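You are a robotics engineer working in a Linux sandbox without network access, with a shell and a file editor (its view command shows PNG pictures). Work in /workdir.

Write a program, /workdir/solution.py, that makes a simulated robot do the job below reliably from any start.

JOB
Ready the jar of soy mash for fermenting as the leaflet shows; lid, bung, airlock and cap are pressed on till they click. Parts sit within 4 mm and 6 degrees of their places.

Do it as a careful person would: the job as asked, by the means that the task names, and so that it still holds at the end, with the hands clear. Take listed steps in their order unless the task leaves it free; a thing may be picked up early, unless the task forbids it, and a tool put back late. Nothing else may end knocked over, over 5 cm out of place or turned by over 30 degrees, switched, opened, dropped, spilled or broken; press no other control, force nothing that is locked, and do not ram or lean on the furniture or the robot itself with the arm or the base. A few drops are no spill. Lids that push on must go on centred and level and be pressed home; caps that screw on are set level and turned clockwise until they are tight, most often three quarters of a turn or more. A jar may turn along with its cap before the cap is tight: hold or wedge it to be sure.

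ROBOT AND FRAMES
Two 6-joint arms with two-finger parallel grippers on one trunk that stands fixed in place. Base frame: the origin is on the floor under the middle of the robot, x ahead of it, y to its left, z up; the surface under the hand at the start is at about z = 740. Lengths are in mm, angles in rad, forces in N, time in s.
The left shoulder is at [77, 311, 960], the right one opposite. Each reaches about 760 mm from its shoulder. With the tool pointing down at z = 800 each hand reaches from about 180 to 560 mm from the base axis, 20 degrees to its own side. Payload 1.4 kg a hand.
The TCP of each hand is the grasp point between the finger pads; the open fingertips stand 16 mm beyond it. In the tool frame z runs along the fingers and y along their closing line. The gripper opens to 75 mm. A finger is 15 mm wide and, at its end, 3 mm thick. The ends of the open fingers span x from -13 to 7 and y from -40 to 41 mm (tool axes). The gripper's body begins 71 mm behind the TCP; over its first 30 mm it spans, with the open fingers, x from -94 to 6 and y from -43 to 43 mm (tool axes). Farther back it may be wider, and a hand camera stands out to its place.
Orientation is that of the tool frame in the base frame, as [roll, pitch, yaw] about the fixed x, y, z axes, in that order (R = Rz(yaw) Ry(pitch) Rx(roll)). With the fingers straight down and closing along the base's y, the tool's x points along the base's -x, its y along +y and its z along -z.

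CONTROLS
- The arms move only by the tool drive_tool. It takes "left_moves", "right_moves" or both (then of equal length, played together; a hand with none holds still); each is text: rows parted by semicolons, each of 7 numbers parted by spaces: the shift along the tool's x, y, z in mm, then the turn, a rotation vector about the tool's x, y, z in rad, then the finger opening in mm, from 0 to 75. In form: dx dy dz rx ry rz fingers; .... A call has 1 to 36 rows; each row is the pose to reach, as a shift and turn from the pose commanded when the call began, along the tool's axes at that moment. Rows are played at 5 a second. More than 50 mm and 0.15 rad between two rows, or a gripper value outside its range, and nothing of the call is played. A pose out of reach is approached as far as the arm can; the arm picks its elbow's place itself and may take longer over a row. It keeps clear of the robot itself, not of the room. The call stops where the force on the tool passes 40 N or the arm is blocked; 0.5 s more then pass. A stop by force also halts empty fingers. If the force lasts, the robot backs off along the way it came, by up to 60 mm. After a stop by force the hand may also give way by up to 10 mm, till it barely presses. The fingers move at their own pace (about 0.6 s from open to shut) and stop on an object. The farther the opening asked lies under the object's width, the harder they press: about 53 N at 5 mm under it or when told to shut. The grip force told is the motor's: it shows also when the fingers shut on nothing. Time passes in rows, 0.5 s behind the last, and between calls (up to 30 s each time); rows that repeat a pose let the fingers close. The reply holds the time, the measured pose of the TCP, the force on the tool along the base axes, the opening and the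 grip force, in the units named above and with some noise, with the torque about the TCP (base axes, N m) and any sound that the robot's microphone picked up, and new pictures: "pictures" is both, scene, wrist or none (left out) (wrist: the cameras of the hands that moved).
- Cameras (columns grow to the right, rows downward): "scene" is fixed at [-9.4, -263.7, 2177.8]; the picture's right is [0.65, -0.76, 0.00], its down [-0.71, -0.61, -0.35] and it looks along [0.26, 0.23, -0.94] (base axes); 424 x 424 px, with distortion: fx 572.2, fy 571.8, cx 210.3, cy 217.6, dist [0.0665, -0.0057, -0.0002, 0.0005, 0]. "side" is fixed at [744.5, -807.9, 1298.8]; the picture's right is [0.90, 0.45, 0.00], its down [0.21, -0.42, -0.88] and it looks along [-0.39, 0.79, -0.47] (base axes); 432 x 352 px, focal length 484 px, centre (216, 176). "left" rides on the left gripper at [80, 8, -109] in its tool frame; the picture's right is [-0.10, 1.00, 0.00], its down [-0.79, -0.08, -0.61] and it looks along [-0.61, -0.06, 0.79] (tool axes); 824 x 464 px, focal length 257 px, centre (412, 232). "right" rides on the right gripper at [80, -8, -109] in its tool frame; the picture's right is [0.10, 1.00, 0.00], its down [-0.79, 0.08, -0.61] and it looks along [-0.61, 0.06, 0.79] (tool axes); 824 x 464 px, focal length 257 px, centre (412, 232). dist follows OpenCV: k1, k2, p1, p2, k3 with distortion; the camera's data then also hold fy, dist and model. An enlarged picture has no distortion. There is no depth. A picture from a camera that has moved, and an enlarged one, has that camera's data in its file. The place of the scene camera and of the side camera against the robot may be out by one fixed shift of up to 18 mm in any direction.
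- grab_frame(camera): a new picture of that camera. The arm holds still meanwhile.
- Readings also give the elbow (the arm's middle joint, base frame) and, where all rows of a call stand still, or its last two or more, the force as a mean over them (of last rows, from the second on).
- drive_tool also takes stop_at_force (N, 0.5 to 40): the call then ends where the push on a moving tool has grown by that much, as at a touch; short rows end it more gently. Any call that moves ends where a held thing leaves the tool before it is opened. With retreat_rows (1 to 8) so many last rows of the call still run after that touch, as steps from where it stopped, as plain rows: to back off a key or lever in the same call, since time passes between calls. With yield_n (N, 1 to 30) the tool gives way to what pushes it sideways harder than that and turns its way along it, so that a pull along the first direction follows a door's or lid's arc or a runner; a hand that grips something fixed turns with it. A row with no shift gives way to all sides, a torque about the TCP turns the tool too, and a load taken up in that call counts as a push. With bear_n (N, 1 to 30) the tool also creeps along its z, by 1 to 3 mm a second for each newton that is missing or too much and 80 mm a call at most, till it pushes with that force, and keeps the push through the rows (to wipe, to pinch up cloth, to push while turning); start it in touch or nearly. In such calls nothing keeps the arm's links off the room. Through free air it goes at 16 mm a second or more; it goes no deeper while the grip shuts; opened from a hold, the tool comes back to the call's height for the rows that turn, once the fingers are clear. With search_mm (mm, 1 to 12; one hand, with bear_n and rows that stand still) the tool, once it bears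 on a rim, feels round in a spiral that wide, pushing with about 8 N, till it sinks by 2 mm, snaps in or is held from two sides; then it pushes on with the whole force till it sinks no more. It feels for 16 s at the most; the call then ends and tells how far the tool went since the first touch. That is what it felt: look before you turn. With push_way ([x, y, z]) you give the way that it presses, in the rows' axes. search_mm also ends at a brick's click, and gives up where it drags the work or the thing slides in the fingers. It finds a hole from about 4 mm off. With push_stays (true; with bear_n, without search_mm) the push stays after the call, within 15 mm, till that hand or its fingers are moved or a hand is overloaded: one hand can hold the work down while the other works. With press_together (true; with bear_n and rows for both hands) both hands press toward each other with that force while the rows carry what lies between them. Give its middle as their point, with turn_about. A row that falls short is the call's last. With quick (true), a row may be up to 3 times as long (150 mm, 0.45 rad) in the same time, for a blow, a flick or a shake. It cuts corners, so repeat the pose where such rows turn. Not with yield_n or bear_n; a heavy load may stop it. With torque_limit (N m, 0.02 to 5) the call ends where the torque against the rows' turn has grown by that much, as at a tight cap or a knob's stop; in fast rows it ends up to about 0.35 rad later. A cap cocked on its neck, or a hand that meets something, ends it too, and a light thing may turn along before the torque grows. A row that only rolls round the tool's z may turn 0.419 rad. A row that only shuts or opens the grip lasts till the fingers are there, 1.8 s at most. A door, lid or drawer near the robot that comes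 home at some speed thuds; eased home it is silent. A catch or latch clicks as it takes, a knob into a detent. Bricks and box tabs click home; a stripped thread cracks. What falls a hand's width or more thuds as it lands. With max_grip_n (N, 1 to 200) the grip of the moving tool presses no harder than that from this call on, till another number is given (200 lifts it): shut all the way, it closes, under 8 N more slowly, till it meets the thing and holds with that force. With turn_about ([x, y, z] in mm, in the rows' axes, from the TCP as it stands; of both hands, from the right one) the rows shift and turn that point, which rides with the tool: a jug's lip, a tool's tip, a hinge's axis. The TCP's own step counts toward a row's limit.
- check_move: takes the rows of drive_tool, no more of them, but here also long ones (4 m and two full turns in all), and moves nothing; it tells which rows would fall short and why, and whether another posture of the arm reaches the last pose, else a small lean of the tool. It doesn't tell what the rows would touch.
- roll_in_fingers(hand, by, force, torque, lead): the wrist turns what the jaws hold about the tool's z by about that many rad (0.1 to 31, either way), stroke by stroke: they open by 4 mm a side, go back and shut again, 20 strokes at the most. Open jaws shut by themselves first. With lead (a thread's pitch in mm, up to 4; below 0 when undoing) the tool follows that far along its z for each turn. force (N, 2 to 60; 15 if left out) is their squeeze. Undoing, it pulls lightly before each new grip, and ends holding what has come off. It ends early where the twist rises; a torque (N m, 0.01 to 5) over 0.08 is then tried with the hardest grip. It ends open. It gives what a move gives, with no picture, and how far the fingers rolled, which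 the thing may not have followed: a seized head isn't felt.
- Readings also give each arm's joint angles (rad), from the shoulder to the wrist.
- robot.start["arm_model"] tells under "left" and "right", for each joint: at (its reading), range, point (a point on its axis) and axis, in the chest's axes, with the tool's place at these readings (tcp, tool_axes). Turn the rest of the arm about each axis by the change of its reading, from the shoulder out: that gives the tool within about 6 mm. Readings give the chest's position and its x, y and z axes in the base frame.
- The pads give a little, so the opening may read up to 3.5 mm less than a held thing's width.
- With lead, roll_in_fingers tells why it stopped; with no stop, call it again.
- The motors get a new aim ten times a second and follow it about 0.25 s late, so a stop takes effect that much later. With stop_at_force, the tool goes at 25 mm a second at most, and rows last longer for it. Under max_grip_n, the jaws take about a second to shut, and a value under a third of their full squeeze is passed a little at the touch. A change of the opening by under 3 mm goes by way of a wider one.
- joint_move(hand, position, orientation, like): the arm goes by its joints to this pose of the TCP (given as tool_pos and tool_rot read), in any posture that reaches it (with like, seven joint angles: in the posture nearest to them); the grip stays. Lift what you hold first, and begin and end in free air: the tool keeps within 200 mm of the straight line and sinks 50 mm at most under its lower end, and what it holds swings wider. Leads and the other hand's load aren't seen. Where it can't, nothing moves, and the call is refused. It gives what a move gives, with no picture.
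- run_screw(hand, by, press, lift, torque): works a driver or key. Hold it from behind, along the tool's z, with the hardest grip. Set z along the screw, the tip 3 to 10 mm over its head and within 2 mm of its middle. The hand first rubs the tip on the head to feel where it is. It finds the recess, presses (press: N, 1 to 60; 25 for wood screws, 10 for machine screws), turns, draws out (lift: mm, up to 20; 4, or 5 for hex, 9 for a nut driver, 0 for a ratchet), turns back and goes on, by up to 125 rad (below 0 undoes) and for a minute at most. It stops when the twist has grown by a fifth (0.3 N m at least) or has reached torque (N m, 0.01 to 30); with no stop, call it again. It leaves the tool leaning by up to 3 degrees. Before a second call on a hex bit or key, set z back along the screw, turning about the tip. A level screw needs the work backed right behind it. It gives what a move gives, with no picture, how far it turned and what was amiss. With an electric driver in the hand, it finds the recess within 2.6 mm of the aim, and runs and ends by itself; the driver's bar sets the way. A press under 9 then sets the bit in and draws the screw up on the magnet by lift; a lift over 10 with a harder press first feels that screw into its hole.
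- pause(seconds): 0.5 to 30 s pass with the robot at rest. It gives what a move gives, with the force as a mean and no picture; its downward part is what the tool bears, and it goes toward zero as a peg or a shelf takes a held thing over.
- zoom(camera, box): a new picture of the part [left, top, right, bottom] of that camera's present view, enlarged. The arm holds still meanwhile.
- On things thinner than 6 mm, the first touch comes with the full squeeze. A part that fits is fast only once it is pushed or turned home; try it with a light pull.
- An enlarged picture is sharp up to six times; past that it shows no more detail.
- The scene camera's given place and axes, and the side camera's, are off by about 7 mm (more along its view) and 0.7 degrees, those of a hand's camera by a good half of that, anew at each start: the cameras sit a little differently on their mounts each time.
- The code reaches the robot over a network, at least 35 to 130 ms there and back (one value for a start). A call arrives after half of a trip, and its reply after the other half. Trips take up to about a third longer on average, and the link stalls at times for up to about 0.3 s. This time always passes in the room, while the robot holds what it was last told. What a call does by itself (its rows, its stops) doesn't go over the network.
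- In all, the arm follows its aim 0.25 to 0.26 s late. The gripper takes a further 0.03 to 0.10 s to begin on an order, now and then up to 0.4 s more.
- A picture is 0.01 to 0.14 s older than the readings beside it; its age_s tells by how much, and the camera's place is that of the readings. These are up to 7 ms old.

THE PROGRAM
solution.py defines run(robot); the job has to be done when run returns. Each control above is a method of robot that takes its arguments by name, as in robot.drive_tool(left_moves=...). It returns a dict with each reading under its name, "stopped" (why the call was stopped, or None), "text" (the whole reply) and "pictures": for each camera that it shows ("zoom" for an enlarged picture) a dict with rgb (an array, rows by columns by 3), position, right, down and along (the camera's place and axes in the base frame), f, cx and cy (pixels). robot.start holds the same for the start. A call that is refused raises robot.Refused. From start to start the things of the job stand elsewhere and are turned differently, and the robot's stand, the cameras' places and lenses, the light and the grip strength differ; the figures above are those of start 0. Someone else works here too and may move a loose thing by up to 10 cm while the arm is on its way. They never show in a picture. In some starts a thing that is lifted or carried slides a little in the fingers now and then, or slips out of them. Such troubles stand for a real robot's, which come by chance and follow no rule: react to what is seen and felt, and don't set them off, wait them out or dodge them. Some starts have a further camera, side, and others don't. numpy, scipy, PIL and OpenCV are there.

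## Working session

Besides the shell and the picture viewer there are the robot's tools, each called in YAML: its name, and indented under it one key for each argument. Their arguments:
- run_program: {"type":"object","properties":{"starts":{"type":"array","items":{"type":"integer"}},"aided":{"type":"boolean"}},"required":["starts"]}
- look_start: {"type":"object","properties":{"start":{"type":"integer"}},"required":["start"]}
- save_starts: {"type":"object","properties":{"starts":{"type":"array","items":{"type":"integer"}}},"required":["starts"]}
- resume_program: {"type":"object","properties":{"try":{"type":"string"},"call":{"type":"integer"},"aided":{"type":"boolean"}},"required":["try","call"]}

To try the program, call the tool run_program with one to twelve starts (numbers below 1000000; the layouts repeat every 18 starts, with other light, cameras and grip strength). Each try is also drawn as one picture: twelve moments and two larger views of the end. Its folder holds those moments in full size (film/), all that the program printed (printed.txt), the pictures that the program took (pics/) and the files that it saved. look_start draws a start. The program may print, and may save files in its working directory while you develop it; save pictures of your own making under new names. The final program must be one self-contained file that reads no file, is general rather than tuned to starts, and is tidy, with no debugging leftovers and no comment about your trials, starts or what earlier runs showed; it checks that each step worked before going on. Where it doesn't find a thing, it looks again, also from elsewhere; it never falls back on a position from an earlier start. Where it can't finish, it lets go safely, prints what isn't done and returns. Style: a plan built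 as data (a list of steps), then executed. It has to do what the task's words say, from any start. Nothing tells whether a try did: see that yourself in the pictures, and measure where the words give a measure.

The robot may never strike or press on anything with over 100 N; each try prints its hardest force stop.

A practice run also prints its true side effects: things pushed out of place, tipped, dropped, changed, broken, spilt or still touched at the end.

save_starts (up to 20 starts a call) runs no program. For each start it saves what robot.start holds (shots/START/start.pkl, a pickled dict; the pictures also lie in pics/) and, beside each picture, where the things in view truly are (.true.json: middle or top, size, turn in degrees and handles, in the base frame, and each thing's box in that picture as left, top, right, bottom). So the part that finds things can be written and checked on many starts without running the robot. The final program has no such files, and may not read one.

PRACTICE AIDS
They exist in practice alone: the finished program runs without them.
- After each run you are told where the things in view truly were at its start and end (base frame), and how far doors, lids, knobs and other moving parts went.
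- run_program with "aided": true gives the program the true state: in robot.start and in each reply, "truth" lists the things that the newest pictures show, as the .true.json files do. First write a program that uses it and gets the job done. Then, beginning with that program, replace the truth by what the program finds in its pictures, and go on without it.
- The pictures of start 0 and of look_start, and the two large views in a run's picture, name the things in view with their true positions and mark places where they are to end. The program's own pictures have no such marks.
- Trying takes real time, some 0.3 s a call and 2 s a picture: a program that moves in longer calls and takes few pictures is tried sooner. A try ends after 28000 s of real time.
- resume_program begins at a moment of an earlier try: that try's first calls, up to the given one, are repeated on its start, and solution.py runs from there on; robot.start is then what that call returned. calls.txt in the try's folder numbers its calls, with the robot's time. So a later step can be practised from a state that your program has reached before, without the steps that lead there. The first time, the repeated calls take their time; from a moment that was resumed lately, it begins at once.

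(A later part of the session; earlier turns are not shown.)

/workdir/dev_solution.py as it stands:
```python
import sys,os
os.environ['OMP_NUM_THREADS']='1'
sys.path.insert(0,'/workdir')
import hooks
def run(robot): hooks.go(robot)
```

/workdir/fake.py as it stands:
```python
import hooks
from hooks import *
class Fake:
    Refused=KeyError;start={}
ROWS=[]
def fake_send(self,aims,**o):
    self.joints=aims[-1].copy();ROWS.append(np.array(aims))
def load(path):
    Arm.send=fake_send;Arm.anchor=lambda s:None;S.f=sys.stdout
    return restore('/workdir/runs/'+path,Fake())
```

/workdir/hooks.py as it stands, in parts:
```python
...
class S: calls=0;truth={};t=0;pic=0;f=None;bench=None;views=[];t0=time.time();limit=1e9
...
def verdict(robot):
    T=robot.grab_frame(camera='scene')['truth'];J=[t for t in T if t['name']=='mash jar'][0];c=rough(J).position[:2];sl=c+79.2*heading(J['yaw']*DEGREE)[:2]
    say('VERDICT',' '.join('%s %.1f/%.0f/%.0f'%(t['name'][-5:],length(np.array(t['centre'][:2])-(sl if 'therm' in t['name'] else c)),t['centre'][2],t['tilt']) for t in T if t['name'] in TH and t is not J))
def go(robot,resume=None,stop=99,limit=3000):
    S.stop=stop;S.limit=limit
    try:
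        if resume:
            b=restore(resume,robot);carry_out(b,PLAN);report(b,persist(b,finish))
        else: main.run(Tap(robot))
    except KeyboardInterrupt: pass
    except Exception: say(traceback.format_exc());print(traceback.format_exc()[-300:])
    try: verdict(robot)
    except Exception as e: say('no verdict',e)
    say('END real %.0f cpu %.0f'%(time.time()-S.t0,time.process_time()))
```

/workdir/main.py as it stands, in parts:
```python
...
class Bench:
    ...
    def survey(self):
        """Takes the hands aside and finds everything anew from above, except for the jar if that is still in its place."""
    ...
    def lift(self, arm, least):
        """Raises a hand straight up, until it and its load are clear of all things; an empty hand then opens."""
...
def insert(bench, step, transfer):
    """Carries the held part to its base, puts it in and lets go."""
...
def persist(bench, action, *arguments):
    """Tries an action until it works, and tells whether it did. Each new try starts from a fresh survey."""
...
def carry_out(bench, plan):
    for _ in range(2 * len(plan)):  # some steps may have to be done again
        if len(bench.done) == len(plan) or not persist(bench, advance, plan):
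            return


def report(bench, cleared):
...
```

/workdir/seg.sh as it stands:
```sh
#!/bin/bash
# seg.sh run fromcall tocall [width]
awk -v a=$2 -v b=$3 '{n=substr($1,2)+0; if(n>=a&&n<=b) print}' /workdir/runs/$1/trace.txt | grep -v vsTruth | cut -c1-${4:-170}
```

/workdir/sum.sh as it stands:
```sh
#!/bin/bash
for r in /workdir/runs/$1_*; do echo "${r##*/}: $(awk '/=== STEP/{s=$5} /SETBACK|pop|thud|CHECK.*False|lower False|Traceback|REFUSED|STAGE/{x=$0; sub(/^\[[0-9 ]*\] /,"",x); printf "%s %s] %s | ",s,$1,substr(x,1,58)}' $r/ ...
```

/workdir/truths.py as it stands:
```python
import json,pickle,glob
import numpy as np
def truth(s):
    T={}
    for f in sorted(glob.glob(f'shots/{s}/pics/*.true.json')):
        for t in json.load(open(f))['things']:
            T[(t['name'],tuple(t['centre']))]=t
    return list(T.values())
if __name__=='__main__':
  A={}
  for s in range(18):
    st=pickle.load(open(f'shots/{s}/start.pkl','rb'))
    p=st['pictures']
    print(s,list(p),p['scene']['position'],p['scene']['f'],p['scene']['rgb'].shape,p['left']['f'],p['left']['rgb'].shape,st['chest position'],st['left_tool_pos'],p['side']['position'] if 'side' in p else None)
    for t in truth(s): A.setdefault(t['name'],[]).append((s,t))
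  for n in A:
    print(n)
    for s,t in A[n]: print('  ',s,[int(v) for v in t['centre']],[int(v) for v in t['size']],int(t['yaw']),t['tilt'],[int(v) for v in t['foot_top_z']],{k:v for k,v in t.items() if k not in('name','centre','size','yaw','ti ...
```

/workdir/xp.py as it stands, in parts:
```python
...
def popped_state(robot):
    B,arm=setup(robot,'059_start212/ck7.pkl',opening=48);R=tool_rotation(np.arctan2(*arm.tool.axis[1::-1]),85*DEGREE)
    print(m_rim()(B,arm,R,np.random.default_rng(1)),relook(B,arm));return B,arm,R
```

```bash
cd /workdir; for r in runs/071_* runs/058_* runs/059_* runs/057_*; do echo "${r##*/}: $(grep -h Setback $r/printed.txt | sed 's/Setback: the //' | head -5 | tr '\n' '|' | cut -c1-200)"; done; cat > /tmp/c.py <<'E'
from truths import *
RM={'plate':700,'lid':690,'cap':670,'ring':680,'weight':680,'bung':682,'float':690,'airlock':718,'thermo':690}
rng=np.random.default_rng(0);P={}
for s in range(18):
    for t in truth(s):
        k=[k for k in RM if k in t['name']]
        if not k or 'post' in t['name']: continue
        k=k[0];a=rng.uniform(0,7,4000);d=rng.uniform(50,100,4000);p=np.array(t['centre'][:2])+np.c_[np.cos(a),np.sin(a)]*d[:,None]
        r=np.minimum(*[np.linalg.norm(p-[77,y],axis=1) for y in(311,-311)])
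        P.setdefault(t['name'],[]).append((r>RM[k]).mean())
for n in P: print(n,np.round(P[n],2)[np.array(P[n])>0],round(np.sum(P[n])/18,3))
E
PYTHONPATH=$PYTHONPATH:/workdir python3 /tmp/c.py
```

```text
071_start219: pressing plate is not where it was.|pressing plate cannot be taken as it lies.|pressing plate is not to be seen.|pressing plate cannot be taken as it lies.|pressing plate cannot be taken as it lies.|
071_start220: 
071_start221: fingers missed the sealing ring.|
071_start222: 
071_start223: thermometer does not come into line.|
071_start224: lid is not where it was.|
071_start225: left arm did not get there (stopped in row 11 (left hand): the held thing left the tool; the commanded pose is now the measured one).|left arm did not get there (stopped in row 7 (left hand): the held
071_start226: 
071_start227: left arm did not get there (stopped in row 8 (left hand): the held thing left the tool; the commanded pose is now the measured one).|right arm did not get there (stopped in row 7 (right hand): the hel
071_start228: fingers missed the second weight.|
071_start229: float is stuck.|
071_start230: 
058_start200: 
058_start201: thermometer cannot be taken as it lies.|thermometer cannot be taken as it lies.|
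058_start202: 
058_start204: 
058_start207: pressing plate is not where it was.|
058_start210: bung is not where it was.|bung is not where it was.|
059_start198: 
059_start201: 
059_start203: 
059_start205: 
059_start206: right arm did not get there (stopped in row 9 (right hand): the held thing left the tool; the commanded pose is now the measured one).|thermometer is not where it was.|thermometer is not where it was.
059_start209: 
059_start210: bung is not where it was.|bung is not where it was.|
059_start212: thermometer is not where it was.|thermometer is not where it was.|thermometer is not where it was.|thermometer is not where it was.|thermometer is not where it was.|
057_start193: 
057_start195: 
057_start196: 
057_start197: 
057_start199: airlock is not where it was.|
057_start208: 
pressing plate [0.01] 0.0
stoneware weight [] 0.0
sealing ring [] 0.0
airlock float [] 0.0
dial thermometer [] 0.0
jar lid [0.01] 0.001
bored bung [] 0.0
airlock [] 0.0
airlock cap [0.04 0.06 0.08] 0.01
weight board [] 0.0
airlock board [] 0.0
```

```bash
cd /workdir; cat solution.py; grep -n "def popped_state" -A22 xp.py; grep -n "def setup" -A14 xp.py; ./seg.sh 074_start212 300 340 150
```

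```text
import sys; sys.path.insert(0,'/workdir')
from xp import *
def run(robot):
    B,arm,R=popped_state(robot);S.stop=99
    B.done.pop();B.ear.latches=2;B.lift(arm,20)
    carry_out(B,PLAN[:7]);print(B.ear.latches);verdict(robot)
164:def popped_state(robot):
165-    B,arm=setup(robot,'059_start212/ck7.pkl',opening=48);R=tool_rotation(np.arctan2(*arm.tool.axis[1::-1]),85*DEGREE)
166-    print(m_rim()(B,arm,R,np.random.default_rng(1)),relook(B,arm));return B,arm,R
3:def setup(robot,ck,side=1,opening=75):
4-    B=restore('/workdir/runs/'+ck,robot);arm=B.arms[side]
5-    for a in B.arms: a.read(robot.start)
6-    arm.opening=opening;arm.anchor();S.p0=arm.tool;B.ear.clicked=False;S.heard=[];S.worker=arm.side
7-    return B,arm
8-_read=Arm.read
9-def read(self,r):
10-    _read(self,r)
11-    for l in r['text'].split('\n'):
12-        if 'heard' in l and hasattr(S,'heard'): S.heard.append(l[7:])
13-Arm.read=read
14-def rep(arm,tag):
15-    r=S.last;print(tag,(S.p0.step_to(arm.tool)*[1,1,1,57,57,57]).round(1).tolist(),'F',r.get(arm.side+'_wrist_force'),'w',arm.width,S.heard);S.heard=[]
16-def grip_force(arm,n):
17-    arm.read(arm.robot.drive_tool(**{arm.side+'_moves':';'.join(['0 0 0 0 0 0 %g'%arm.opening]*4)},max_grip_n=n))
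[332 523] settle n=3 [ 0.3 -0.3  1.5 -0.1  0.3 -0.1]
[333 525] fingers 0 -> 0.0 ff45.7 tool [524.3  66.  952.4] F [0.4 0.  0.3]
[335 528] settle n=1 [-0.2  0.1 -0.3 -0.3  0.2 -0.1]
[337 530] settle n=1 [-0.1  0.1  0.7 -0.  -0.1 -0.3]
[338 532] dip 5.3 moved [-0.1  0.1 -3.7] F [-1.4 -1.5  1.1]
[340 540] CALL drive_tool None ['heard: snap']
```

```bash
cd /workdir; cat > solution.py <<'E'
import sys; sys.path.insert(0,'/workdir')
from xp import *
def run(robot):
    S.t0=time.time();S.limit=500;S.stop=99
    B,arm,R=popped_state(robot)
    B.ear.latches-=1;B.lift(arm,20);B.survey();B.done.pop();print('latches',B.ear.latches)
    try:
        carry_out(B,PLAN);report(B,persist(B,finish))
    except KeyboardInterrupt: pass
    verdict(robot)
E
```

```text
(no output)
```

resume_program:
  try: "059_start212"
  call: 311
  aided: true

```text
start 212: the program ran to its end; ended at 1149 s after 288 calls; force stops 0; side effects: none; picture: runs/075_start212/film.png
truly, at the start (base frame, mm): mash jar middle [537.0, 52.0, 800.0], turned -83.0 degrees; pressing plate middle [654.0, 424.0, 770.0], turned -171.0 degrees; stoneware weight middle [473.0, 385.0, 758.0], turned -90.0 degrees; stoneware weight middle [473.0, 295.0, 758.0], turned -90.0 degrees; sealing ring middle [568.0, 215.0, 754.0], turned -90.0 degrees; airlock float middle [486.0, -388.0, 754.0], turned 24.0 degrees; dial thermometer middle [396.0, -134.0, 774.0], turned -125.0 degrees; jar lid middle [566.0, -111.0, 765.0], turned 167.0 degrees; bored bung middle [411.0, -292.0, 751.0], turned 143.0 degrees; airlock middle [368.0, -140.0, 773.0], turned 177.0 degrees; airlock cap middle [436.0, -354.0, 753.0], turned 14.0 degrees; airlock board middle [533.0, -210.0, 765.0], turned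 -90.0 degrees; weight board middle [533.0, 290.0, 745.0], turned -90.0 degrees; gift box left front ear middle [273.0, -109.0, 581.0], turned to -0.0 degrees (shut 90.0, open 0.0); gift box left side middle [273.0, -7.0, 581.0], turned to 0.0 degrees (shut 90.0, open 0.0)
truly, at the end (base frame, mm): mash jar middle [537.0, 52.0, 800.0], turned -83.0 degrees; pressing plate middle [536.0, 70.0, 829.0], turned 128.0 degrees; stoneware weight middle [536.0, 70.0, 819.0], turned -125.0 degrees; stoneware weight middle [535.0, 70.0, 835.0], turned -111.0 degrees; sealing ring middle [536.0, 69.0, 844.0], turned -108.0 degrees; airlock float middle [534.0, 68.0, 916.0], turned 68.0 degrees; dial thermometer middle [544.0, -10.0, 794.0], turned -148.0 degrees; jar lid middle [535.0, 69.0, 865.0], turned 168.0 degrees; bored bung middle [535.0, 69.0, 881.0], turned 62.0 degrees; airlock middle [535.0, 69.0, 905.0], turned -174.0 degrees; airlock cap middle [536.0, 69.0, 936.0], turned 146.0 degrees; weight board middle [533.0, 290.0, 745.0], turned -90.0 degrees; airlock board middle [533.0, -210.0, 765.0], turned -90.0 degrees
truly, parts that move: gift box left front ear turns from 90 (shut) to 0 (open) degrees: -0 at the start, -0 to -0 on the way, -0 at the end; gift box left side turns from 90 (shut) to 0 (open) degrees: 0 at the start, 0 to 0 on the way, 0 at the end
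('0.3/19.8/z1.6/4', 'snap, pop') (881.0, 905.0)
latches 1
The jar is ready.
```

```bash
cd /workdir; grep -E "STEP|heard|plan |REWIND|pull_apart|SETBACK|CHECK|VERDICT" runs/075_start212/trace.txt | cut -c1-190
```

```text
[340 539] CALL drive_tool None ['heard: snap, pop']
[370 572] === STEP 6 airlock real 38 cpu 6
[370 572] plan airlock left final c0.5 h50 ph36 [527.  75. 928.] az-27 p36 -> [527.  75. 935.] az-24 p36
[400 637] CALL drive_tool None ['heard: pop']
[400 637] pull_apart True [313.2  38.6 982.9] [312.3 -14.6 952.4]
[400 637] REWIND 5
[400 637] === STEP 5 bung real 79 cpu 10
[412 678] plan bung right final c3.6 h22 ph56 [ 333. -331.  763.] az116 p34 -> [526.  66. 899.] az48 p56
[448 742] CHECK bung (5.5,) True [ 0.3  0.2  0.9  0.3 -0.7]
[456 760] CALL drive_tool None ['heard: snap']
[458 763] === STEP 6 airlock real 172 cpu 21
[458 763] plan airlock left final c0.8 h50 ph36 [326. 315. 799.] az51 p35 -> [527.  75. 936.] az-24 p36
[488 828] CHECK airlock (15.5,) True [-0.4  0.   1.3 -0.4 -0.2]
[495 850] CALL drive_tool None ['heard: snap']
[498 856] === STEP 7 float real 246 cpu 31
[498 856] plan float right final c2.2 h25 ph48 [ 479. -385.  773.] az-7 p48 -> [525.  68. 962.] az36 p48
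[531 924] CHECK float () True [-2.  -1.1  0.8 -0.1  0.1]
[531 924] === STEP 8 cap real 307 cpu 40
[531 924] plan cap right final c4.1 h12 ph48 [ 433. -350.  766.] az-82 p36 -> [526.  68. 949.] az36 p48
[555 975] CHECK cap (5.5,) True [ 0.2  0.3  1.  -0.4  0.3]
[564 996] CALL drive_tool None ['heard: snap']
[566 999] === STEP 9 thermometer real 368 cpu 51
[566 999] plan thermometer right STAGE c10.1 h28 ph-126 [ 387. -137.  785.] az29 p54 -> [ 280. -319.  765.] az90 p36
[581 1064] plan thermometer right final c2.7 h60 ph56 [ 281. -276.  763.] az-92 p34 -> [536. -15. 862.] az60 p56
[584 1077] plan thermometer right final c4.7 h60 ph56 [ 285. -272.  763.] az-90 p34 -> [536. -15. 862.] az60 p56
[612 1133] CHECK thermometer () True [-0.4 -0.8  1.4 -0.3  0.3]
[614 1149] VERDICT plate 1.9/829/0 eight 1.9/819/0 eight 1.6/835/0  ring 1.2/844/0 float 1.1/916/0 meter 0.7/794/0 r lid 0.6/865/0  bung 0.6/881/0 rlock 0.6/905/0 k cap 1.2/936/0
```

```bash
cd /workdir; cp dev_solution.py solution.py; sed -i 's/limit=3000/limit=2400/' hooks.py; mkdir -p old/src_076; cp src/* old/src_076/
```

```text
(no output)
```

run_program:
  starts: [231,232,233,234,235,236,237,238,239,240,241,242]
  aided: true

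```text
start 231: the program ran to its end; ended at 857 s after 467 calls; force stops 0; side effects: none; picture: runs/076_start231/film.png
truly, at the start (base frame, mm): mash jar middle [542.0, -9.0, 800.0], turned -100.0 degrees; pressing plate middle [613.0, 309.0, 769.0], turned 119.0 degrees; stoneware weight middle [423.0, 335.0, 758.0], turned -90.0 degrees; stoneware weight middle [423.0, 245.0, 758.0], turned -90.0 degrees; sealing ring middle [518.0, 165.0, 754.0], turned -90.0 degrees; airlock float middle [579.0, -422.0, 754.0], turned 174.0 degrees; dial thermometer middle [245.0, -195.0, 774.0], turned -128.0 degrees; jar lid middle [628.0, -306.0, 761.0], turned 94.0 degrees; bored bung middle [534.0, -424.0, 751.0], turned -96.0 degrees; airlock middle [337.0, -357.0, 773.0], turned -31.0 degrees; airlock cap middle [559.0, -134.0, 757.0], turned -95.0 degrees; airlock board middle [499.0, -245.0, 765.0], turned -90.0 degrees; weight board middle [483.0, 240.0, 745.0], turned -90.0 degrees; gift box left front ear middle [223.0, -159.0, 581.0], turned to -0.0 degrees (shut 90.0, open 0.0); gift box left side middle [223.0, -57.0, 581.0], turned to 0.0 degrees (shut 90.0, open 0.0)
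truly, at the end (base frame, mm): mash jar middle [542.0, -9.0, 800.0], turned -100.0 degrees; pressing plate middle [545.0, 8.0, 829.0], turned 89.0 degrees; stoneware weight middle [545.0, 9.0, 819.0], turned -124.0 degrees; stoneware weight middle [545.0, 9.0, 835.0], turned -115.0 degrees; sealing ring middle [545.0, 6.0, 844.0], turned -105.0 degrees; airlock float middle [544.0, 6.0, 915.0], turned -140.0 degrees; dial thermometer middle [531.0, -71.0, 794.0], turned -27.0 degrees; jar lid middle [545.0, 7.0, 864.0], turned 125.0 degrees; bored bung middle [545.0, 7.0, 880.0], turned -42.0 degrees; airlock middle [545.0, 7.0, 904.0], turned 48.0 degrees; airlock cap middle [545.0, 7.0, 935.0], turned -81.0 degrees; airlock board middle [499.0, -245.0, 765.0], turned -90.0 degrees; weight board middle [483.0, 240.0, 745.0], turned -90.0 degrees
truly, parts that move: gift box left front ear turns from 90 (shut) to 0 (open) degrees: -0 at the start, -0 to -0 on the way, -0 at the end; gift box left side turns from 90 (shut) to 0 (open) degrees: 0 at the start, 0 to 0 on the way, 0 at the end
The jar is ready.

start 232: the program ran to its end; ended at 745 s after 392 calls; force stops 0; side effects: none; picture: runs/076_start232/film.png
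truly, at the start (base frame, mm): mash jar middle [541.0, 41.0, 800.0], turned -62.0 degrees; pressing plate middle [642.0, 390.0, 771.0], turned -174.0 degrees; stoneware weight middle [473.0, 385.0, 758.0], turned -90.0 degrees; stoneware weight middle [473.0, 295.0, 758.0], turned -90.0 degrees; sealing ring middle [568.0, 215.0, 754.0], turned -90.0 degrees; airlock float middle [442.0, -263.0, 754.0], turned -46.0 degrees; dial thermometer middle [478.0, -189.0, 766.0], turned 41.0 degrees; jar lid middle [579.0, -128.0, 765.0], turned -85.0 degrees; bored bung middle [526.0, -370.0, 751.0], turned 80.0 degrees; airlock middle [389.0, -130.0, 773.0], turned -98.0 degrees; airlock cap middle [664.0, -266.0, 752.0], turned 112.0 degrees; weight board middle [533.0, 290.0, 745.0], turned -90.0 degrees
truly, at the end (base frame, mm): mash jar middle [541.0, 41.0, 800.0], turned -62.0 degrees; pressing plate middle [534.0, 57.0, 829.0], turned 158.0 degrees; stoneware weight middle [533.0, 57.0, 835.0], turned -122.0 degrees; stoneware weight middle [533.0, 58.0, 819.0], turned -114.0 degrees; sealing ring middle [533.0, 56.0, 844.0], turned -108.0 degrees; airlock float middle [533.0, 57.0, 915.0], turned -14.0 degrees; dial thermometer middle [570.0, -13.0, 794.0], turned 150.0 degrees; jar lid middle [533.0, 56.0, 864.0], turned -66.0 degrees; bored bung middle [533.0, 56.0, 880.0], turned 168.0 degrees; airlock middle [533.0, 56.0, 904.0], turned -89.0 degrees; airlock cap middle [533.0, 56.0, 935.0], turned 150.0 degrees; weight board middle [533.0, 290.0, 745.0], turned -90.0 degrees; airlock board middle [547.0, -211.0, 765.0], turned -85.0 degrees
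The jar is ready.

start 233: the program ran to its end; ended at 874 s after 461 calls; force stops 0; side effects: none; picture: runs/076_start233/film.png
truly, at the start (base frame, mm): mash jar middle [509.0, 50.0, 800.0], turned -98.0 degrees; pressing plate middle [620.0, 399.0, 763.0], turned -76.0 degrees; stoneware weight middle [423.0, 385.0, 758.0], turned -90.0 degrees; stoneware weight middle [423.0, 295.0, 758.0], turned -90.0 degrees; sealing ring middle [518.0, 215.0, 754.0], turned -90.0 degrees; airlock float middle [337.0, -194.0, 754.0], turned 86.0 degrees; dial thermometer middle [547.0, -272.0, 766.0], turned -108.0 degrees; jar lid middle [526.0, -116.0, 765.0], turned 38.0 degrees; bored bung middle [347.0, -315.0, 751.0], turned 135.0 degrees; airlock middle [554.0, -405.0, 773.0], turned 107.0 degrees; airlock cap middle [451.0, -321.0, 757.0], turned -138.0 degrees; airlock board middle [483.0, -210.0, 765.0], turned -90.0 degrees; weight board middle [483.0, 290.0, 745.0], turned -90.0 degrees
truly, at the end (base frame, mm): mash jar middle [509.0, 50.0, 800.0], turned -98.0 degrees; pressing plate middle [512.0, 66.0, 829.0], turned -107.0 degrees; stoneware weight middle [512.0, 67.0, 835.0], turned -104.0 degrees; stoneware weight middle [513.0, 66.0, 819.0], turned -102.0 degrees; sealing ring middle [512.0, 66.0, 844.0], turned -106.0 degrees; airlock float middle [512.0, 66.0, 915.0], turned 77.0 degrees; dial thermometer middle [500.0, -13.0, 794.0], turned 157.0 degrees; jar lid middle [512.0, 66.0, 864.0], turned 47.0 degrees; bored bung middle [512.0, 66.0, 880.0], turned -162.0 degrees; airlock middle [512.0, 66.0, 904.0], turned 153.0 degrees; airlock cap middle [512.0, 66.0, 935.0], turned -99.0 degrees; weight board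 middle [483.0, 290.0, 745.0], turned -90.0 degrees; airlock board middle [483.0, -210.0, 765.0], turned -90.0 degrees
Setback: the second weight is not where it was.
The jar is ready.

start 234: the program ran to its end; ended at 953 s after 527 calls; force stops 0; side effects: none; picture: runs/076_start234/film.png
truly, at the start (base frame, mm): mash jar middle [522.0, 8.0, 800.0], turned 4.0 degrees; pressing plate middle [556.0, 442.0, 773.0], turned -173.0 degrees; stoneware weight middle [421.0, 416.0, 758.0], turned -91.0 degrees; stoneware weight middle [560.0, 283.0, 758.0], turned 146.0 degrees; sealing ring middle [487.0, 173.0, 753.0], turned 4.0 degrees; airlock float middle [476.0, -343.0, 764.0], turned 13.0 degrees; dial thermometer middle [482.0, -261.0, 766.0], turned -126.0 degrees; jar lid middle [521.0, -130.0, 765.0], turned -90.0 degrees; bored bung middle [338.0, -178.0, 751.0], turned 48.0 degrees; airlock middle [614.0, -285.0, 773.0], turned -167.0 degrees; airlock cap middle [393.0, -260.0, 757.0], turned 87.0 degrees; weight board middle [480.0, 321.0, 745.0], turned -91.0 degrees; airlock board middle [483.0, -210.0, 765.0], turned -90.0 degrees
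truly, at the end (base frame, mm): mash jar middle [521.0, 8.0, 800.0], turned 4.0 degrees; pressing plate middle [504.0, 8.0, 829.0], turned 138.0 degrees; stoneware weight middle [504.0, 8.0, 819.0], turned -147.0 degrees; stoneware weight middle [505.0, 7.0, 835.0], turned 117.0 degrees; sealing ring middle [503.0, 7.0, 844.0], turned 8.0 degrees; airlock float middle [504.0, 6.0, 915.0], turned 50.0 degrees; dial thermometer middle [583.0, 12.0, 794.0], turned -11.0 degrees; jar lid middle [504.0, 7.0, 864.0], turned -76.0 degrees; bored bung middle [504.0, 7.0, 880.0], turned 45.0 degrees; airlock middle [504.0, 7.0, 904.0], turned -132.0 degrees; airlock cap middle [505.0, 7.0, 935.0], turned 121.0 degrees; weight board middle [480.0, 321.0, 745.0], turned -91.0 degrees; airlock board middle [483.0, -210.0, 765.0], turned -90.0 degrees
Setback: the left arm did not get there (stopped in row 4 (left hand): the arm was blocked; the commanded pose is now the measured one).
The jar is ready.

start 235: the program ran to its end; ended at 954 s after 521 calls; force stops 0; side effects: none; picture: runs/076_start235/film.png
truly, at the start (base frame, mm): mash jar middle [538.0, -53.0, 800.0], turned -87.0 degrees; pressing plate middle [646.0, 280.0, 771.0], turned -76.0 degrees; stoneware weight middle [473.0, 285.0, 758.0], turned -90.0 degrees; stoneware weight middle [473.0, 195.0, 758.0], turned -90.0 degrees; sealing ring middle [568.0, 115.0, 754.0], turned -90.0 degrees; airlock float middle [563.0, -472.0, 754.0], turned -78.0 degrees; dial thermometer middle [294.0, -205.0, 774.0], turned -134.0 degrees; jar lid middle [567.0, -228.0, 765.0], turned -89.0 degrees; bored bung middle [452.0, -266.0, 761.0], turned 169.0 degrees; airlock middle [442.0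, -358.0, 783.0], turned -1.0 degrees; airlock cap middle [649.0, -425.0, 747.0], turned -134.0 degrees; weight board middle [533.0, 190.0, 745.0], turned -90.0 degrees; airlock board middle [530.0, -308.0, 765.0], turned -89.0 degrees
truly, at the end (base frame, mm): mash jar middle [538.0, -53.0, 800.0], turned -87.0 degrees; pressing plate middle [537.0, -36.0, 829.0], turned -106.0 degrees; stoneware weight middle [538.0, -36.0, 835.0], turned -126.0 degrees; stoneware weight middle [536.0, -36.0, 819.0], turned -99.0 degrees; sealing ring middle [538.0, -37.0, 844.0], turned -99.0 degrees; airlock float middle [537.0, -37.0, 915.0], turned -6.0 degrees; dial thermometer middle [541.0, -116.0, 794.0], turned -97.0 degrees; jar lid middle [538.0, -37.0, 864.0], turned -22.0 degrees; bored bung middle [538.0, -37.0, 880.0], turned -155.0 degrees; airlock middle [538.0, -37.0, 904.0], turned 43.0 degrees; airlock cap middle [537.0, -37.0, 935.0], turned -88.0 degrees; airlock board middle [530.0, -308.0, 765.0], turned -89.0 degrees; weight board middle [533.0, 190.0, 745.0], turned -90.0 degrees
Setback: the right arm did not get there (stopped in row 7 (right hand): the held thing left the tool; the commanded pose is now the measured one).
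The jar is ready.

start 236: the program ran to its end; ended at 713 s after 385 calls; force stops 0; side effects: none; picture: runs/076_start236/film.png
truly, at the start (base frame, mm): mash jar middle [514.0, 45.0, 800.0], turned -82.0 degrees; pressing plate middle [528.0, 380.0, 773.0], turned -90.0 degrees; stoneware weight middle [423.0, 385.0, 758.0], turned -90.0 degrees; stoneware weight middle [423.0, 295.0, 758.0], turned -90.0 degrees; sealing ring middle [518.0, 215.0, 754.0], turned -90.0 degrees; airlock float middle [583.0, -372.0, 754.0], turned -101.0 degrees; dial thermometer middle [238.0, -96.0, 750.0], turned -108.0 degrees; jar lid middle [529.0, -148.0, 765.0], turned -19.0 degrees; bored bung middle [394.0, -254.0, 761.0], turned 5.0 degrees; airlock middle [574.0, -250.0, 783.0], turned 23.0 degrees; airlock cap middle [329.0, -120.0, 747.0], turned 49.0 degrees; weight board middle [483.0, 290.0, 745.0], turned -90.0 degrees; airlock board middle [483.0, -210.0, 765.0], turned -90.0 degrees
truly, at the end (base frame, mm): mash jar middle [514.0, 45.0, 800.0], turned -82.0 degrees; pressing plate middle [512.0, 61.0, 829.0], turned -124.0 degrees; stoneware weight middle [511.0, 61.0, 835.0], turned -129.0 degrees; stoneware weight middle [511.0, 60.0, 819.0], turned -113.0 degrees; sealing ring middle [511.0, 61.0, 844.0], turned -114.0 degrees; airlock float middle [513.0, 62.0, 915.0], turned -48.0 degrees; dial thermometer middle [523.0, -18.0, 794.0], turned -4.0 degrees; jar lid middle [512.0, 61.0, 864.0], turned 0.0 degrees; bored bung middle [512.0, 61.0, 880.0], turned 29.0 degrees; airlock middle [512.0, 61.0, 904.0], turned 57.0 degrees; airlock cap middle [512.0, 61.0, 935.0], turned 48.0 degrees; weight board middle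 [483.0, 290.0, 745.0], turned -90.0 degrees; airlock board middle [483.0, -210.0, 765.0], turned -90.0 degrees
The jar is ready.

start 237: the program ran to its end; ended at 891 s after 487 calls; force stops 0; side effects: none; picture: runs/076_start237/film.png
truly, at the start (base frame, mm): mash jar middle [554.0, 52.0, 800.0], turned -83.0 degrees; pressing plate middle [676.0, 345.0, 763.0], turned 27.0 degrees; stoneware weight middle [473.0, 385.0, 758.0], turned -90.0 degrees; stoneware weight middle [473.0, 295.0, 758.0], turned -90.0 degrees; sealing ring middle [568.0, 215.0, 754.0], turned -90.0 degrees; airlock float middle [464.0, -41.0, 754.0], turned 8.0 degrees; dial thermometer middle [623.0, -342.0, 766.0], turned 174.0 degrees; jar lid middle [614.0, -125.0, 765.0], turned 91.0 degrees; bored bung middle [460.0, -213.0, 761.0], turned -100.0 degrees; airlock middle [399.0, -134.0, 773.0], turned 116.0 degrees; airlock cap middle [396.0, -312.0, 747.0], turned 179.0 degrees; weight board middle [533.0, 290.0, 745.0], turned -90.0 degrees
truly, at the end (base frame, mm): mash jar middle [554.0, 52.0, 800.0], turned -83.0 degrees; pressing plate middle [552.0, 69.0, 829.0], turned 4.0 degrees; stoneware weight middle [552.0, 69.0, 835.0], turned -123.0 degrees; stoneware weight middle [553.0, 69.0, 819.0], turned -111.0 degrees; sealing ring middle [553.0, 68.0, 844.0], turned -121.0 degrees; airlock float middle [550.0, 69.0, 916.0], turned 36.0 degrees; dial thermometer middle [562.0, -10.0, 794.0], turned -170.0 degrees; jar lid middle [552.0, 69.0, 865.0], turned 105.0 degrees; bored bung middle [552.0, 69.0, 881.0], turned -78.0 degrees; airlock middle [552.0, 69.0, 905.0], turned 128.0 degrees; airlock cap middle [553.0, 69.0, 936.0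], turned -141.0 degrees; weight board middle [533.0, 290.0, 745.0], turned -90.0 degrees; airlock board middle [533.0, -210.0, 765.0], turned -90.0 degrees
The jar is ready.

start 238: the program ran to its end; ended at 890 s after 475 calls; force stops 0; side effects: none; picture: runs/076_start238/film.png
truly, at the start (base frame, mm): mash jar middle [552.0, -57.0, 800.0], turned -102.0 degrees; pressing plate middle [609.0, 242.0, 773.0], turned 85.0 degrees; stoneware weight middle [473.0, 285.0, 758.0], turned -90.0 degrees; stoneware weight middle [473.0, 195.0, 758.0], turned -90.0 degrees; sealing ring middle [568.0, 115.0, 754.0], turned -90.0 degrees; airlock float middle [457.0, -195.0, 764.0], turned -6.0 degrees; dial thermometer middle [409.0, -334.0, 756.0], turned 15.0 degrees; jar lid middle [591.0, -233.0, 765.0], turned -129.0 degrees; bored bung middle [368.0, -276.0, 751.0], turned -67.0 degrees; airlock middle [522.0, -415.0, 783.0], turned -136.0 degrees; airlock cap middle [445.0, -362.0, 757.0], turned 121.0 degrees; weight board middle [533.0, 190.0, 745.0], turned -90.0 degrees; airlock board middle [534.0, -312.0, 765.0], turned -90.0 degrees
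truly, at the end (base frame, mm): mash jar middle [552.0, -59.0, 800.0], turned -102.0 degrees; pressing plate middle [556.0, -42.0, 829.0], turned 52.0 degrees; stoneware weight middle [556.0, -42.0, 819.0], turned -116.0 degrees; stoneware weight middle [556.0, -41.0, 835.0], turned -113.0 degrees; sealing ring middle [556.0, -42.0, 844.0], turned -105.0 degrees; airlock float middle [555.0, -43.0, 915.0], turned 4.0 degrees; dial thermometer middle [539.0, -120.0, 794.0], turned -101.0 degrees; jar lid middle [556.0, -43.0, 864.0], turned -115.0 degrees; bored bung middle [556.0, -43.0, 880.0], turned -46.0 degrees; airlock middle [556.0, -43.0, 904.0], turned -106.0 degrees; airlock cap middle [556.0, -43.0, 935.0], turned 173.0 degrees; airlock board middle [534.0, -312.0, 765.0], turned -90.0 degrees; weight board middle [533.0, 190.0, 745.0], turned -90.0 degrees
Setback: the first weight is not where it was.
The jar is ready.

start 239: the program ran to its end; ended at 1267 s after 768 calls; force stops 0; side effects: none; picture: runs/076_start239/film.png
truly, at the start (base frame, mm): mash jar middle [519.0, -7.0, 800.0], turned 28.0 degrees; pressing plate middle [598.0, 301.0, 770.0], turned -112.0 degrees; stoneware weight middle [423.0, 335.0, 758.0], turned -90.0 degrees; stoneware weight middle [423.0, 245.0, 758.0], turned -90.0 degrees; sealing ring middle [518.0, 165.0, 754.0], turned -90.0 degrees; airlock float middle [477.0, -449.0, 754.0], turned -132.0 degrees; dial thermometer middle [653.0, -374.0, 750.0], turned -21.0 degrees; jar lid middle [507.0, -179.0, 765.0], turned -94.0 degrees; bored bung middle [562.0, -357.0, 751.0], turned -67.0 degrees; airlock middle [437.0, -389.0, 783.0], turned 101.0 degrees; airlock cap middle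 [338.0, -260.0, 747.0], turned 27.0 degrees; weight board middle [483.0, 240.0, 745.0], turned -90.0 degrees; airlock board middle [463.0, -256.0, 765.0], turned -94.0 degrees
truly, at the end (base frame, mm): mash jar middle [518.0, -10.0, 800.0], turned 28.0 degrees; pressing plate middle [503.0, -17.0, 829.0], turned -154.0 degrees; stoneware weight middle [503.0, -17.0, 819.0], turned -130.0 degrees; stoneware weight middle [504.0, -17.0, 835.0], turned -125.0 degrees; sealing ring middle [504.0, -19.0, 844.0], turned -108.0 degrees; airlock float middle [501.0, -19.0, 915.0], turned -78.0 degrees; dial thermometer middle [573.0, 19.0, 794.0], turned 69.0 degrees; jar lid middle [504.0, -18.0, 864.0], turned -72.0 degrees; bored bung middle [504.0, -18.0, 880.0], turned -21.0 degrees; airlock middle [504.0, -18.0, 904.0], turned 150.0 degrees; airlock cap middle [504.0, -18.0, 934.0], turned 68.0 degrees; airlock board middle [463.0, -256.0, 765.0], turned -94.0 degrees; weight board middle [483.0, 240.0, 745.0], turned -90.0 degrees
Setback: the thermometer does not go in.
Setback: the thermometer does not come into line.
Not done: press home a part that was heard to pop loose again.

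start 240: the program ran to its end; ended at 1082 s after 539 calls; force stops 0; side effects: none; picture: runs/076_start240/film.png
truly, at the start (base frame, mm): mash jar middle [515.0, -14.0, 800.0], turned -69.0 degrees; pressing plate middle [595.0, 288.0, 771.0], turned -5.0 degrees; stoneware weight middle [423.0, 335.0, 758.0], turned -90.0 degrees; stoneware weight middle [423.0, 245.0, 758.0], turned -90.0 degrees; sealing ring middle [518.0, 165.0, 754.0], turned -90.0 degrees; airlock float middle [329.0, -188.0, 754.0], turned -127.0 degrees; dial thermometer middle [578.0, -482.0, 756.0], turned 106.0 degrees; jar lid middle [555.0, -194.0, 765.0], turned 171.0 degrees; bored bung middle [366.0, -306.0, 754.0], turned 93.0 degrees; airlock middle [451.0, -297.0, 783.0], turned 133.0 degrees; airlock cap middle [404.0, -405.0, 754.0], turned -108.0 degrees; airlock board middle [483.0, -260.0, 765.0], turned -90.0 degrees; weight board middle [483.0, 240.0, 745.0], turned -90.0 degrees
truly, at the end (base frame, mm): mash jar middle [515.0, -15.0, 800.0], turned -69.0 degrees; pressing plate middle [508.0, 3.0, 829.0], turned -48.0 degrees; stoneware weight middle [509.0, 3.0, 819.0], turned -135.0 degrees; stoneware weight middle [509.0, 3.0, 835.0], turned -115.0 degrees; sealing ring middle [509.0, 1.0, 844.0], turned -100.0 degrees; airlock float middle [509.0, 2.0, 915.0], turned -122.0 degrees; dial thermometer middle [538.0, -73.0, 794.0], turned 170.0 degrees; jar lid middle [509.0, 1.0, 864.0], turned -166.0 degrees; bored bung middle [509.0, 1.0, 880.0], turned -132.0 degrees; airlock middle [509.0, 1.0, 904.0], turned 162.0 degrees; airlock cap middle [509.0, 1.0, 935.0], turned 24.0 degrees; weight board middle [483.0, 240.0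, 745.0], turned -90.0 degrees; airlock board middle [483.0, -260.0, 765.0], turned -90.0 degrees
Setback: the thermometer is not where it was.
Setback: the thermometer cannot be taken as it lies.
The jar is ready.

start 241: the program ran to its end; ended at 854 s after 465 calls; force stops 0; side effects: none; picture: runs/076_start241/film.png
truly, at the start (base frame, mm): mash jar middle [525.0, 32.0, 800.0], turned 81.0 degrees; pressing plate middle [676.0, 381.0, 763.0], turned -17.0 degrees; stoneware weight middle [473.0, 385.0, 758.0], turned -90.0 degrees; stoneware weight middle [473.0, 295.0, 758.0], turned -90.0 degrees; sealing ring middle [568.0, 215.0, 754.0], turned -90.0 degrees; airlock float middle [614.0, -342.0, 764.0], turned -92.0 degrees; dial thermometer middle [495.0, -336.0, 766.0], turned -104.0 degrees; jar lid middle [669.0, -248.0, 761.0], turned 8.0 degrees; bored bung middle [548.0, -145.0, 761.0], turned -98.0 degrees; airlock middle [409.0, -283.0, 773.0], turned -94.0 degrees; airlock cap middle [471.0, -159.0, 757.0], turned -14.0 degrees; weight board middle [533.0, 290.0, 745.0], turned -90.0 degrees; airlock board middle [533.0, -210.0, 765.0], turned -90.0 degrees
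truly, at the end (base frame, mm): mash jar middle [525.0, 32.0, 800.0], turned 81.0 degrees; pressing plate middle [523.0, 16.0, 829.0], turned -66.0 degrees; stoneware weight middle [523.0, 17.0, 835.0], turned -143.0 degrees; stoneware weight middle [523.0, 15.0, 819.0], turned -126.0 degrees; sealing ring middle [523.0, 15.0, 844.0], turned -123.0 degrees; airlock float middle [520.0, 15.0, 915.0], turned -28.0 degrees; dial thermometer middle [534.0, 93.0, 794.0], turned 83.0 degrees; jar lid middle [522.0, 15.0, 864.0], turned 40.0 degrees; bored bung middle [522.0, 15.0, 880.0], turned -84.0 degrees; airlock middle [522.0, 15.0, 904.0], turned -59.0 degrees; airlock cap middle [522.0, 15.0, 935.0], turned -1.0 degrees; weight board middle [533.0, 290.0, 745.0], turned -90.0 degrees; airlock board middle [533.0, -210.0, 765.0], turned -90.0 degrees
The jar is ready.

start 242: the program ran to its end; ended at 1193 s after 609 calls; force stops 0; side effects: none; picture: runs/076_start242/film.png
truly, at the start (base frame, mm): mash jar middle [500.0, -132.0, 800.0], turned -172.0 degrees; pressing plate middle [615.0, 206.0, 769.0], turned 138.0 degrees; stoneware weight middle [423.0, 235.0, 758.0], turned -90.0 degrees; stoneware weight middle [423.0, 145.0, 758.0], turned -90.0 degrees; sealing ring middle [518.0, 65.0, 754.0], turned -90.0 degrees; airlock float middle [411.0, -527.0, 754.0], turned 77.0 degrees; dial thermometer middle [565.0, -258.0, 756.0], turned 144.0 degrees; jar lid middle [609.0, -389.0, 761.0], turned -171.0 degrees; bored bung middle [467.0, -532.0, 751.0], turned -174.0 degrees; airlock middle [433.0, -342.0, 783.0], turned 89.0 degrees; airlock cap middle [465.0, -464.0, 757.0], turned 85.0 degrees; airlock board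 middle [472.0, -354.0, 765.0], turned -88.0 degrees; weight board middle [483.0, 140.0, 745.0], turned -90.0 degrees
truly, at the end (base frame, mm): mash jar middle [500.0, -132.0, 800.0], turned -172.0 degrees; pressing plate middle [516.0, -129.0, 829.0], turned 93.0 degrees; stoneware weight middle [516.0, -129.0, 819.0], turned -124.0 degrees; stoneware weight middle [517.0, -129.0, 835.0], turned -109.0 degrees; sealing ring middle [516.0, -130.0, 844.0], turned -101.0 degrees; airlock float middle [514.0, -130.0, 916.0], turned 136.0 degrees; dial thermometer middle [438.0, -141.0, 794.0], turned 153.0 degrees; jar lid middle [516.0, -130.0, 865.0], turned -146.0 degrees; bored bung middle [516.0, -130.0, 881.0], turned -122.0 degrees; airlock middle [516.0, -130.0, 905.0], turned 124.0 degrees; airlock cap middle [517.0, -129.0, 936.0], turned 124.0 degrees; airlock board middle [472.0, -354.0, 765.0], turned -88.0 degrees; weight board middle [483.0, 140.0, 745.0], turned -90.0 degrees
Setback: the thermometer cannot be taken as it lies.
Setback: the thermometer cannot be taken as it lies.
Setback: the thermometer cannot be taken as it lies.
Setback: the thermometer cannot be taken as it lies.
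The jar is ready.
```

```bash
cd /workdir; ./sum.sh 076 30 | grep -v "^  " | cut -c1-900; awk '/=== STEP 9/{p=1} p' runs/076_start239/trace.txt | grep -v vsTruth | grep -E "STEP|plan|held-vs|lower|heard|SETB|dip|loose" | head -50 | cut -c1-170
```

```text
076_start231: 9 [422] plan thermometer right STAGE c10.2 h28 ph138 [ 248. -199.  | 
076_start232: 
076_start233: 2 [115] SETBACK the second weight is not where it was | 9 [410] plan thermometer right STAGE c9.0 h40 ph-78 [ 534. -271.   | 
076_start234: 9 [354] plan thermometer right STAGE c21.8 h60 ph-90 [ 452. -250.  | 9 [454] SETBACK the left arm did not get there (stopped in row 4 ( | 
076_start235: 4 [208] SETBACK the right arm did not get there (stopped in row 7  | 9 [427] plan thermometer right STAGE c10.9 h28 ph138 [ 285. -209.  | 9 [479] CHECK thermometer () False [ 1.2 -2.6  6.1 -0.7 -0.2] | 
076_start236: 
076_start237: 4 [215] lower False vs seat [ 0.4 -0.2  7.4 -0.5  0.8] F [0.3 0.2  | 9 [428] plan thermometer right STAGE c11.1 h40 ph-96 [ 626. -331.  | 
076_start238: 1 [80] SETBACK the first weight is not where it was | 
076_start239: 9 [377] plan thermometer right STAGE c13.6 h60 ph50 [ 645. -394.   | 9 [392] CALL drive_tool None ['head pan, tilt: [-0.005, 1.133]', ' | 9 [436] lower False vs seat [-0.4  1.4 53.4 -0.5 -0.2] F [-0.7  1. | 9 [485] lower False vs seat [ 0.6 -1.2 55.1  0.8 -0.4] F [-1.7  0. | 9 [559] lower False vs seat [ 1.7 -0.6 55.8  1.9 -0.3] F [-2.2  1. | 9 [581] lower False vs seat [-1.4  1.9 48.  -1.1  0.3] F [0.6 0.6  | 9 [585] SETBACK the thermometer does not go in | 9 [619] lower False vs seat [-0.9  0.2 53.6 -0.  -0.2] F [-2.1  1. | 9 [699] SETBACK the thermometer does not come into line | 
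076_start240: 5 [207] plan bung right STAGE c10.6 h17 ph-78 [ 372. -298.  764.]  | 9 [379] plan thermometer right STAGE c9.7 h60 ph126 [ 619. -461.   | 9 [382] SETBACK the thermometer is not where it was | 9 [405] SETBACK the thermometer cannot be taken as it lies | 9 [435] CHECK thermometer () False unseen | 9 [459] plan thermometer right STAGE c10.3 h60 ph-42 [ 603. -444.  | 9 [461] plan thermometer right STAGE c11.6 h40 ph114 [ 602. -465.  | 
076_start241: 9 [415] plan thermometer right STAGE c13.2 h60 ph-84 [ 469. -332.  | 
076_start242: 9 [375] SETBACK the thermometer cannot be taken as it lies | 9 [409] CHECK thermometer () False unseen | 9 [416] SETBACK the thermometer cannot be taken as it lies | 9 [447] CHECK thermometer () False unseen | 9 [454] plan thermometer left STAGE c13.4 h40 ph-90 [629. 125. 772 | 9 [456] SETBACK the thermometer cannot be taken as it lies | 9 [488] CHECK thermometer () False unseen | 9 [496] SETBACK the thermometer cannot be taken as it lies | 9 [528] CHECK thermometer () False unseen | 9 [542] plan thermometer right STAGE c11.7 h60 ph-48 [ 581. -232.  | 9 [544] plan thermometer right STAGE c12.4 h60 ph126 [ 584. -233.  | 
[377 680] === STEP 9 thermometer real 634 cpu 83
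[377 680] plan thermometer right STAGE c13.6 h60 ph50 [ 645. -394.  765.] az43 p27 -> [284. -77. 766.] az-150 p26
[384 708] comes_loose True [-1.4  0.5 14. ]
[391 729] plan thermometer left final c4.2 h60 ph48 [282. -79. 768.] az-140 p29 -> [576.  34. 865.] az-72 p48
[392 738] CALL drive_tool None ['head pan, tilt: [-0.005, 1.133]', 'heard: pop']
[398 754] comes_loose True [-0.4  0.4 12.6]
[405 781]    held-vs-entry [-6.1  9.2 26.8  4.3  3. ]
[415 793]    held-vs-entry [-0.1  1.4  5.  -0.4 -0.4]
[422 801]    held-vs-entry [-0.  -0.8  4.8 -1.  -0.6]
[433 813]    held-vs-entry [ 0.3  0.7  5.5 -0.7 -0.5]
[434 816] dip 8.0 moved [-0.4 -0.  -4.7] F [1.1 0.1 1.7]
[435 819] dip 8.0 moved [ 0.2  0.6 -0.9] F [-0.6  0.7  1.2]
[436 821] dip 8.0 moved [-0.1 -0.1 -0.4] F [-0.7  1.5  2.2]
[436 821] lower False vs seat [-0.4  1.4 53.4 -0.5 -0.2] F [-0.7  1.5  2.2]
[437 822] comes_loose True [-0.2  0.1 13.7]
[440 824]    held-vs-entry [-1.  -0.8 11.4 -3.1 -0.7]
[455 842]    held-vs-entry [ 0.8  0.2  7.3  1.8 -0.2]
[469 858]    held-vs-entry [ 0.6 -0.7  3.3  1.3 -0.2]
[475 864]    held-vs-entry [-1.  -0.4  3.4  1.9  0.1]
[482 872]    held-vs-entry [-0.5 -0.2  4.9  0.9 -0.2]
[483 876] dip 8.0 moved [-1.  -0.1 -3.4] F [-2.2  1.   2.1]
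[484 878] dip 8.0 moved [ 0.9 -0.6 -0.2] F [-4.   0.9  1.7]
[485 880] dip 8.0 moved [ 0.9 -0.1 -0.2] F [-1.7  0.3  2.1]
[485 880] lower False vs seat [ 0.6 -1.2 55.1  0.8 -0.4] F [-1.7  0.3  2.1]
[486 882] comes_loose True [ 0.  -0.3 13.9]
[489 883]    held-vs-entry [ 0.2 -1.3 10.9 -0.3 -0.6]
[504 900]    held-vs-entry [-1.3 -1.7  1.8 -2.7  0.6]
[511 908]    held-vs-entry [-0.1  2.6  3.6  1.8  0.3]
[514 911]    held-vs-entry [-0.5 -1.2  5.7 -0.5  0.1]
[528 927]    held-vs-entry [ 0.2  1.1  4.  -0.   0.2]
[536 936]    held-vs-entry [ 0.6 -2.1  5.2 -2.3 -0.3]
[543 944]    held-vs-entry [-0.1  2.   5.   1.1  0.1]
[556 959]    held-vs-entry [-0.3  0.3  5.4  2.1  0.2]
[557 962] dip 8.0 moved [-0.8  0.2 -3.4] F [-2.4  1.1  0. ]
[558 964] dip 8.0 moved [ 1.7 -0.1 -0.2] F [-4.2  1.1  1.3]
[559 966] dip 8.0 moved [ 0.5 -0.8 -0. ] F [-2.2  1.2  2.2]
[559 966] lower False vs seat [ 1.7 -0.6 55.8  1.9 -0.3] F [-2.2  1.2  2.2]
[560 968] comes_loose True [ 0.8 -0.2 13.6]
[563 970]    held-vs-entry [-0.7 -0.8  8.9 -0.2 -0.1]
[574 983]    held-vs-entry [0.1 1.2 1.  0.3 0.3]
[578 987]    held-vs-entry [-0.  -0.3  3.3 -1.5  0.2]
[579 991] dip 8.0 moved [-0.9  0.1 -3.1] F [-2.5  1.3  1.6]
[580 993] dip 8.0 moved [-0.4  0.7 -2.1] F [ 0.6 -0.6  1.5]
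[581 995] dip 8.0 moved [ 0.2  0.9 -4.1] F [0.6 0.6 1.1]
[581 995] lower False vs seat [-1.4  1.9 48.  -1.1  0.3] F [0.6 0.6 1.1]
[582 997] comes_loose True [-0.8  0.7 12.9]
[585 998]    held-vs-entry [ 0.3 -1.4 12.1 -1.5 -0.4]
[585 998] SETBACK the thermometer does not go in
[587 1003] comes_loose True [-0.5  0.3 12.7]
[605 1023] === STEP 9 thermometer real 967 cpu 131
```

```bash
cd /workdir; ./seg.sh 076_start239 377 400 200; sed -n 384,400p runs/076_start239/calls.txt | tr '\n' ';'; ls runs/076_start239/film; cat t47.py
```

```text
[377 680] fingers 75 -> 75.0 ff0.1 tool [498.1 -22.9 970. ] F [ 0.8  0.1 -0.7]
[377 680] === STEP 9 thermometer real 634 cpu 83
[377 680] plan thermometer right STAGE c13.6 h60 ph50 [ 645. -394.  765.] az43 p27 -> [284. -77. 766.] az-150 p26
[380 699] look L083 r mometer q0.65 d[ 0.3 -0.1 -0. ]; gh post q0.94
[382 704] settle n=0 [-0.   0.9 -0.9  0.2  0.2  0.1]
[383 706] fingers 0 -> 30.6 ff55.5 tool [ 645.  -395.   766.1] F [ 3.9 -2.2 -0.2]
[384 708] comes_loose True [-1.4  0.5 14. ]
[389 726] fingers 51 -> 50.8 ff0.1 tool [283.1 -78.9 768.7] F [-0.9  0.7 -0.3]
[391 729] fingers 75 -> 74.6 ff0.1 tool [282.2 -79.2 807.2] F [1.4 1.5 0.2]
[391 729] plan thermometer left final c4.2 h60 ph48 [282. -79. 768.] az-140 p29 -> [576.  34. 865.] az-72 p48
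[392 738] CALL drive_tool None ['head pan, tilt: [-0.005, 1.133]', 'heard: pop']
[394 745] look L084 l mometer q0.73 d[-2.2 -0.1 -2.3]
[396 751] settle n=0 [-0.4  0.8 -0.1  0.2  0.1 -0.1]
[397 752] fingers 0 -> 30.2 ff55.7 tool [281.6 -82.1 765.3] F [-2.4  2.7  0.5]
[398 754] comes_loose True [-0.4  0.4 12.6]
384 708.0 s drive_tool;385 710.1 s drive_tool;386 718.2 s drive_tool;387 722.0 s drive_tool;388 725.0 s drive_tool;389 726.0 s drive_tool;390 728.4 s drive_tool;391 729.4 s drive_tool;392 738.3 s drive_tool;393 745.0 s drive_tool;394 745.1 s zoom;395 749.0 s drive_tool;396 751.4 s drive_tool;397 752.4 s drive_tool;398 754.4 s drive_tool;399 756.4 s drive_tool;400 765.1 s drive_tool;00_0s.png
01_44s.png
02_100s.png
03_150s.png
04_219s.png
05_346s.png
06_479s.png
07_745s.png
08_872s.png
09_1023s.png
10_1176s.png
11_1267s.png
from fake import *
b=load('059_start212/ck7.pkl')
for x in 300,340,380,420:
  for z in 940,980,1020:
    print(x,z,[ (lambda j:None if j is None else (j.round(2).tolist(),a.chain.spare(j).min().round(2)))(a.chain.solve(Pose([x,y,z],a.meeting.rotation))) for a,y in zip(b.arms,(80,0))])
b.done.pop();b.ear.popped=True
Bench.look=lambda s,arm,wanted=(),loose=False:{t:0.9 for t in wanted}
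def grips(s,site): s.width=site.width-1;s.opening=0;return True
Arm.grips=grips
def sf(s,o,*a,**k): s.opening=s.width=o
Arm.set_fingers=sf
Arm.settle=lambda *a,**k:None
def pa(b,h): b.ear.latches-=1;return True
main.pull_apart=pa
wrap(Bench,'route',lambda r,b,arm,goal,j:say('route',arm.side,round(r[0],1),len(r[1]),desc(goal)))
print(b.ear.latches)
main.advance.__wrapped__(b,PLAN)
T=main.fetch(b,PLAN[5]);print(b.pose(AIRLOCK).position,b.pose(AIRLOCK).axis)
```

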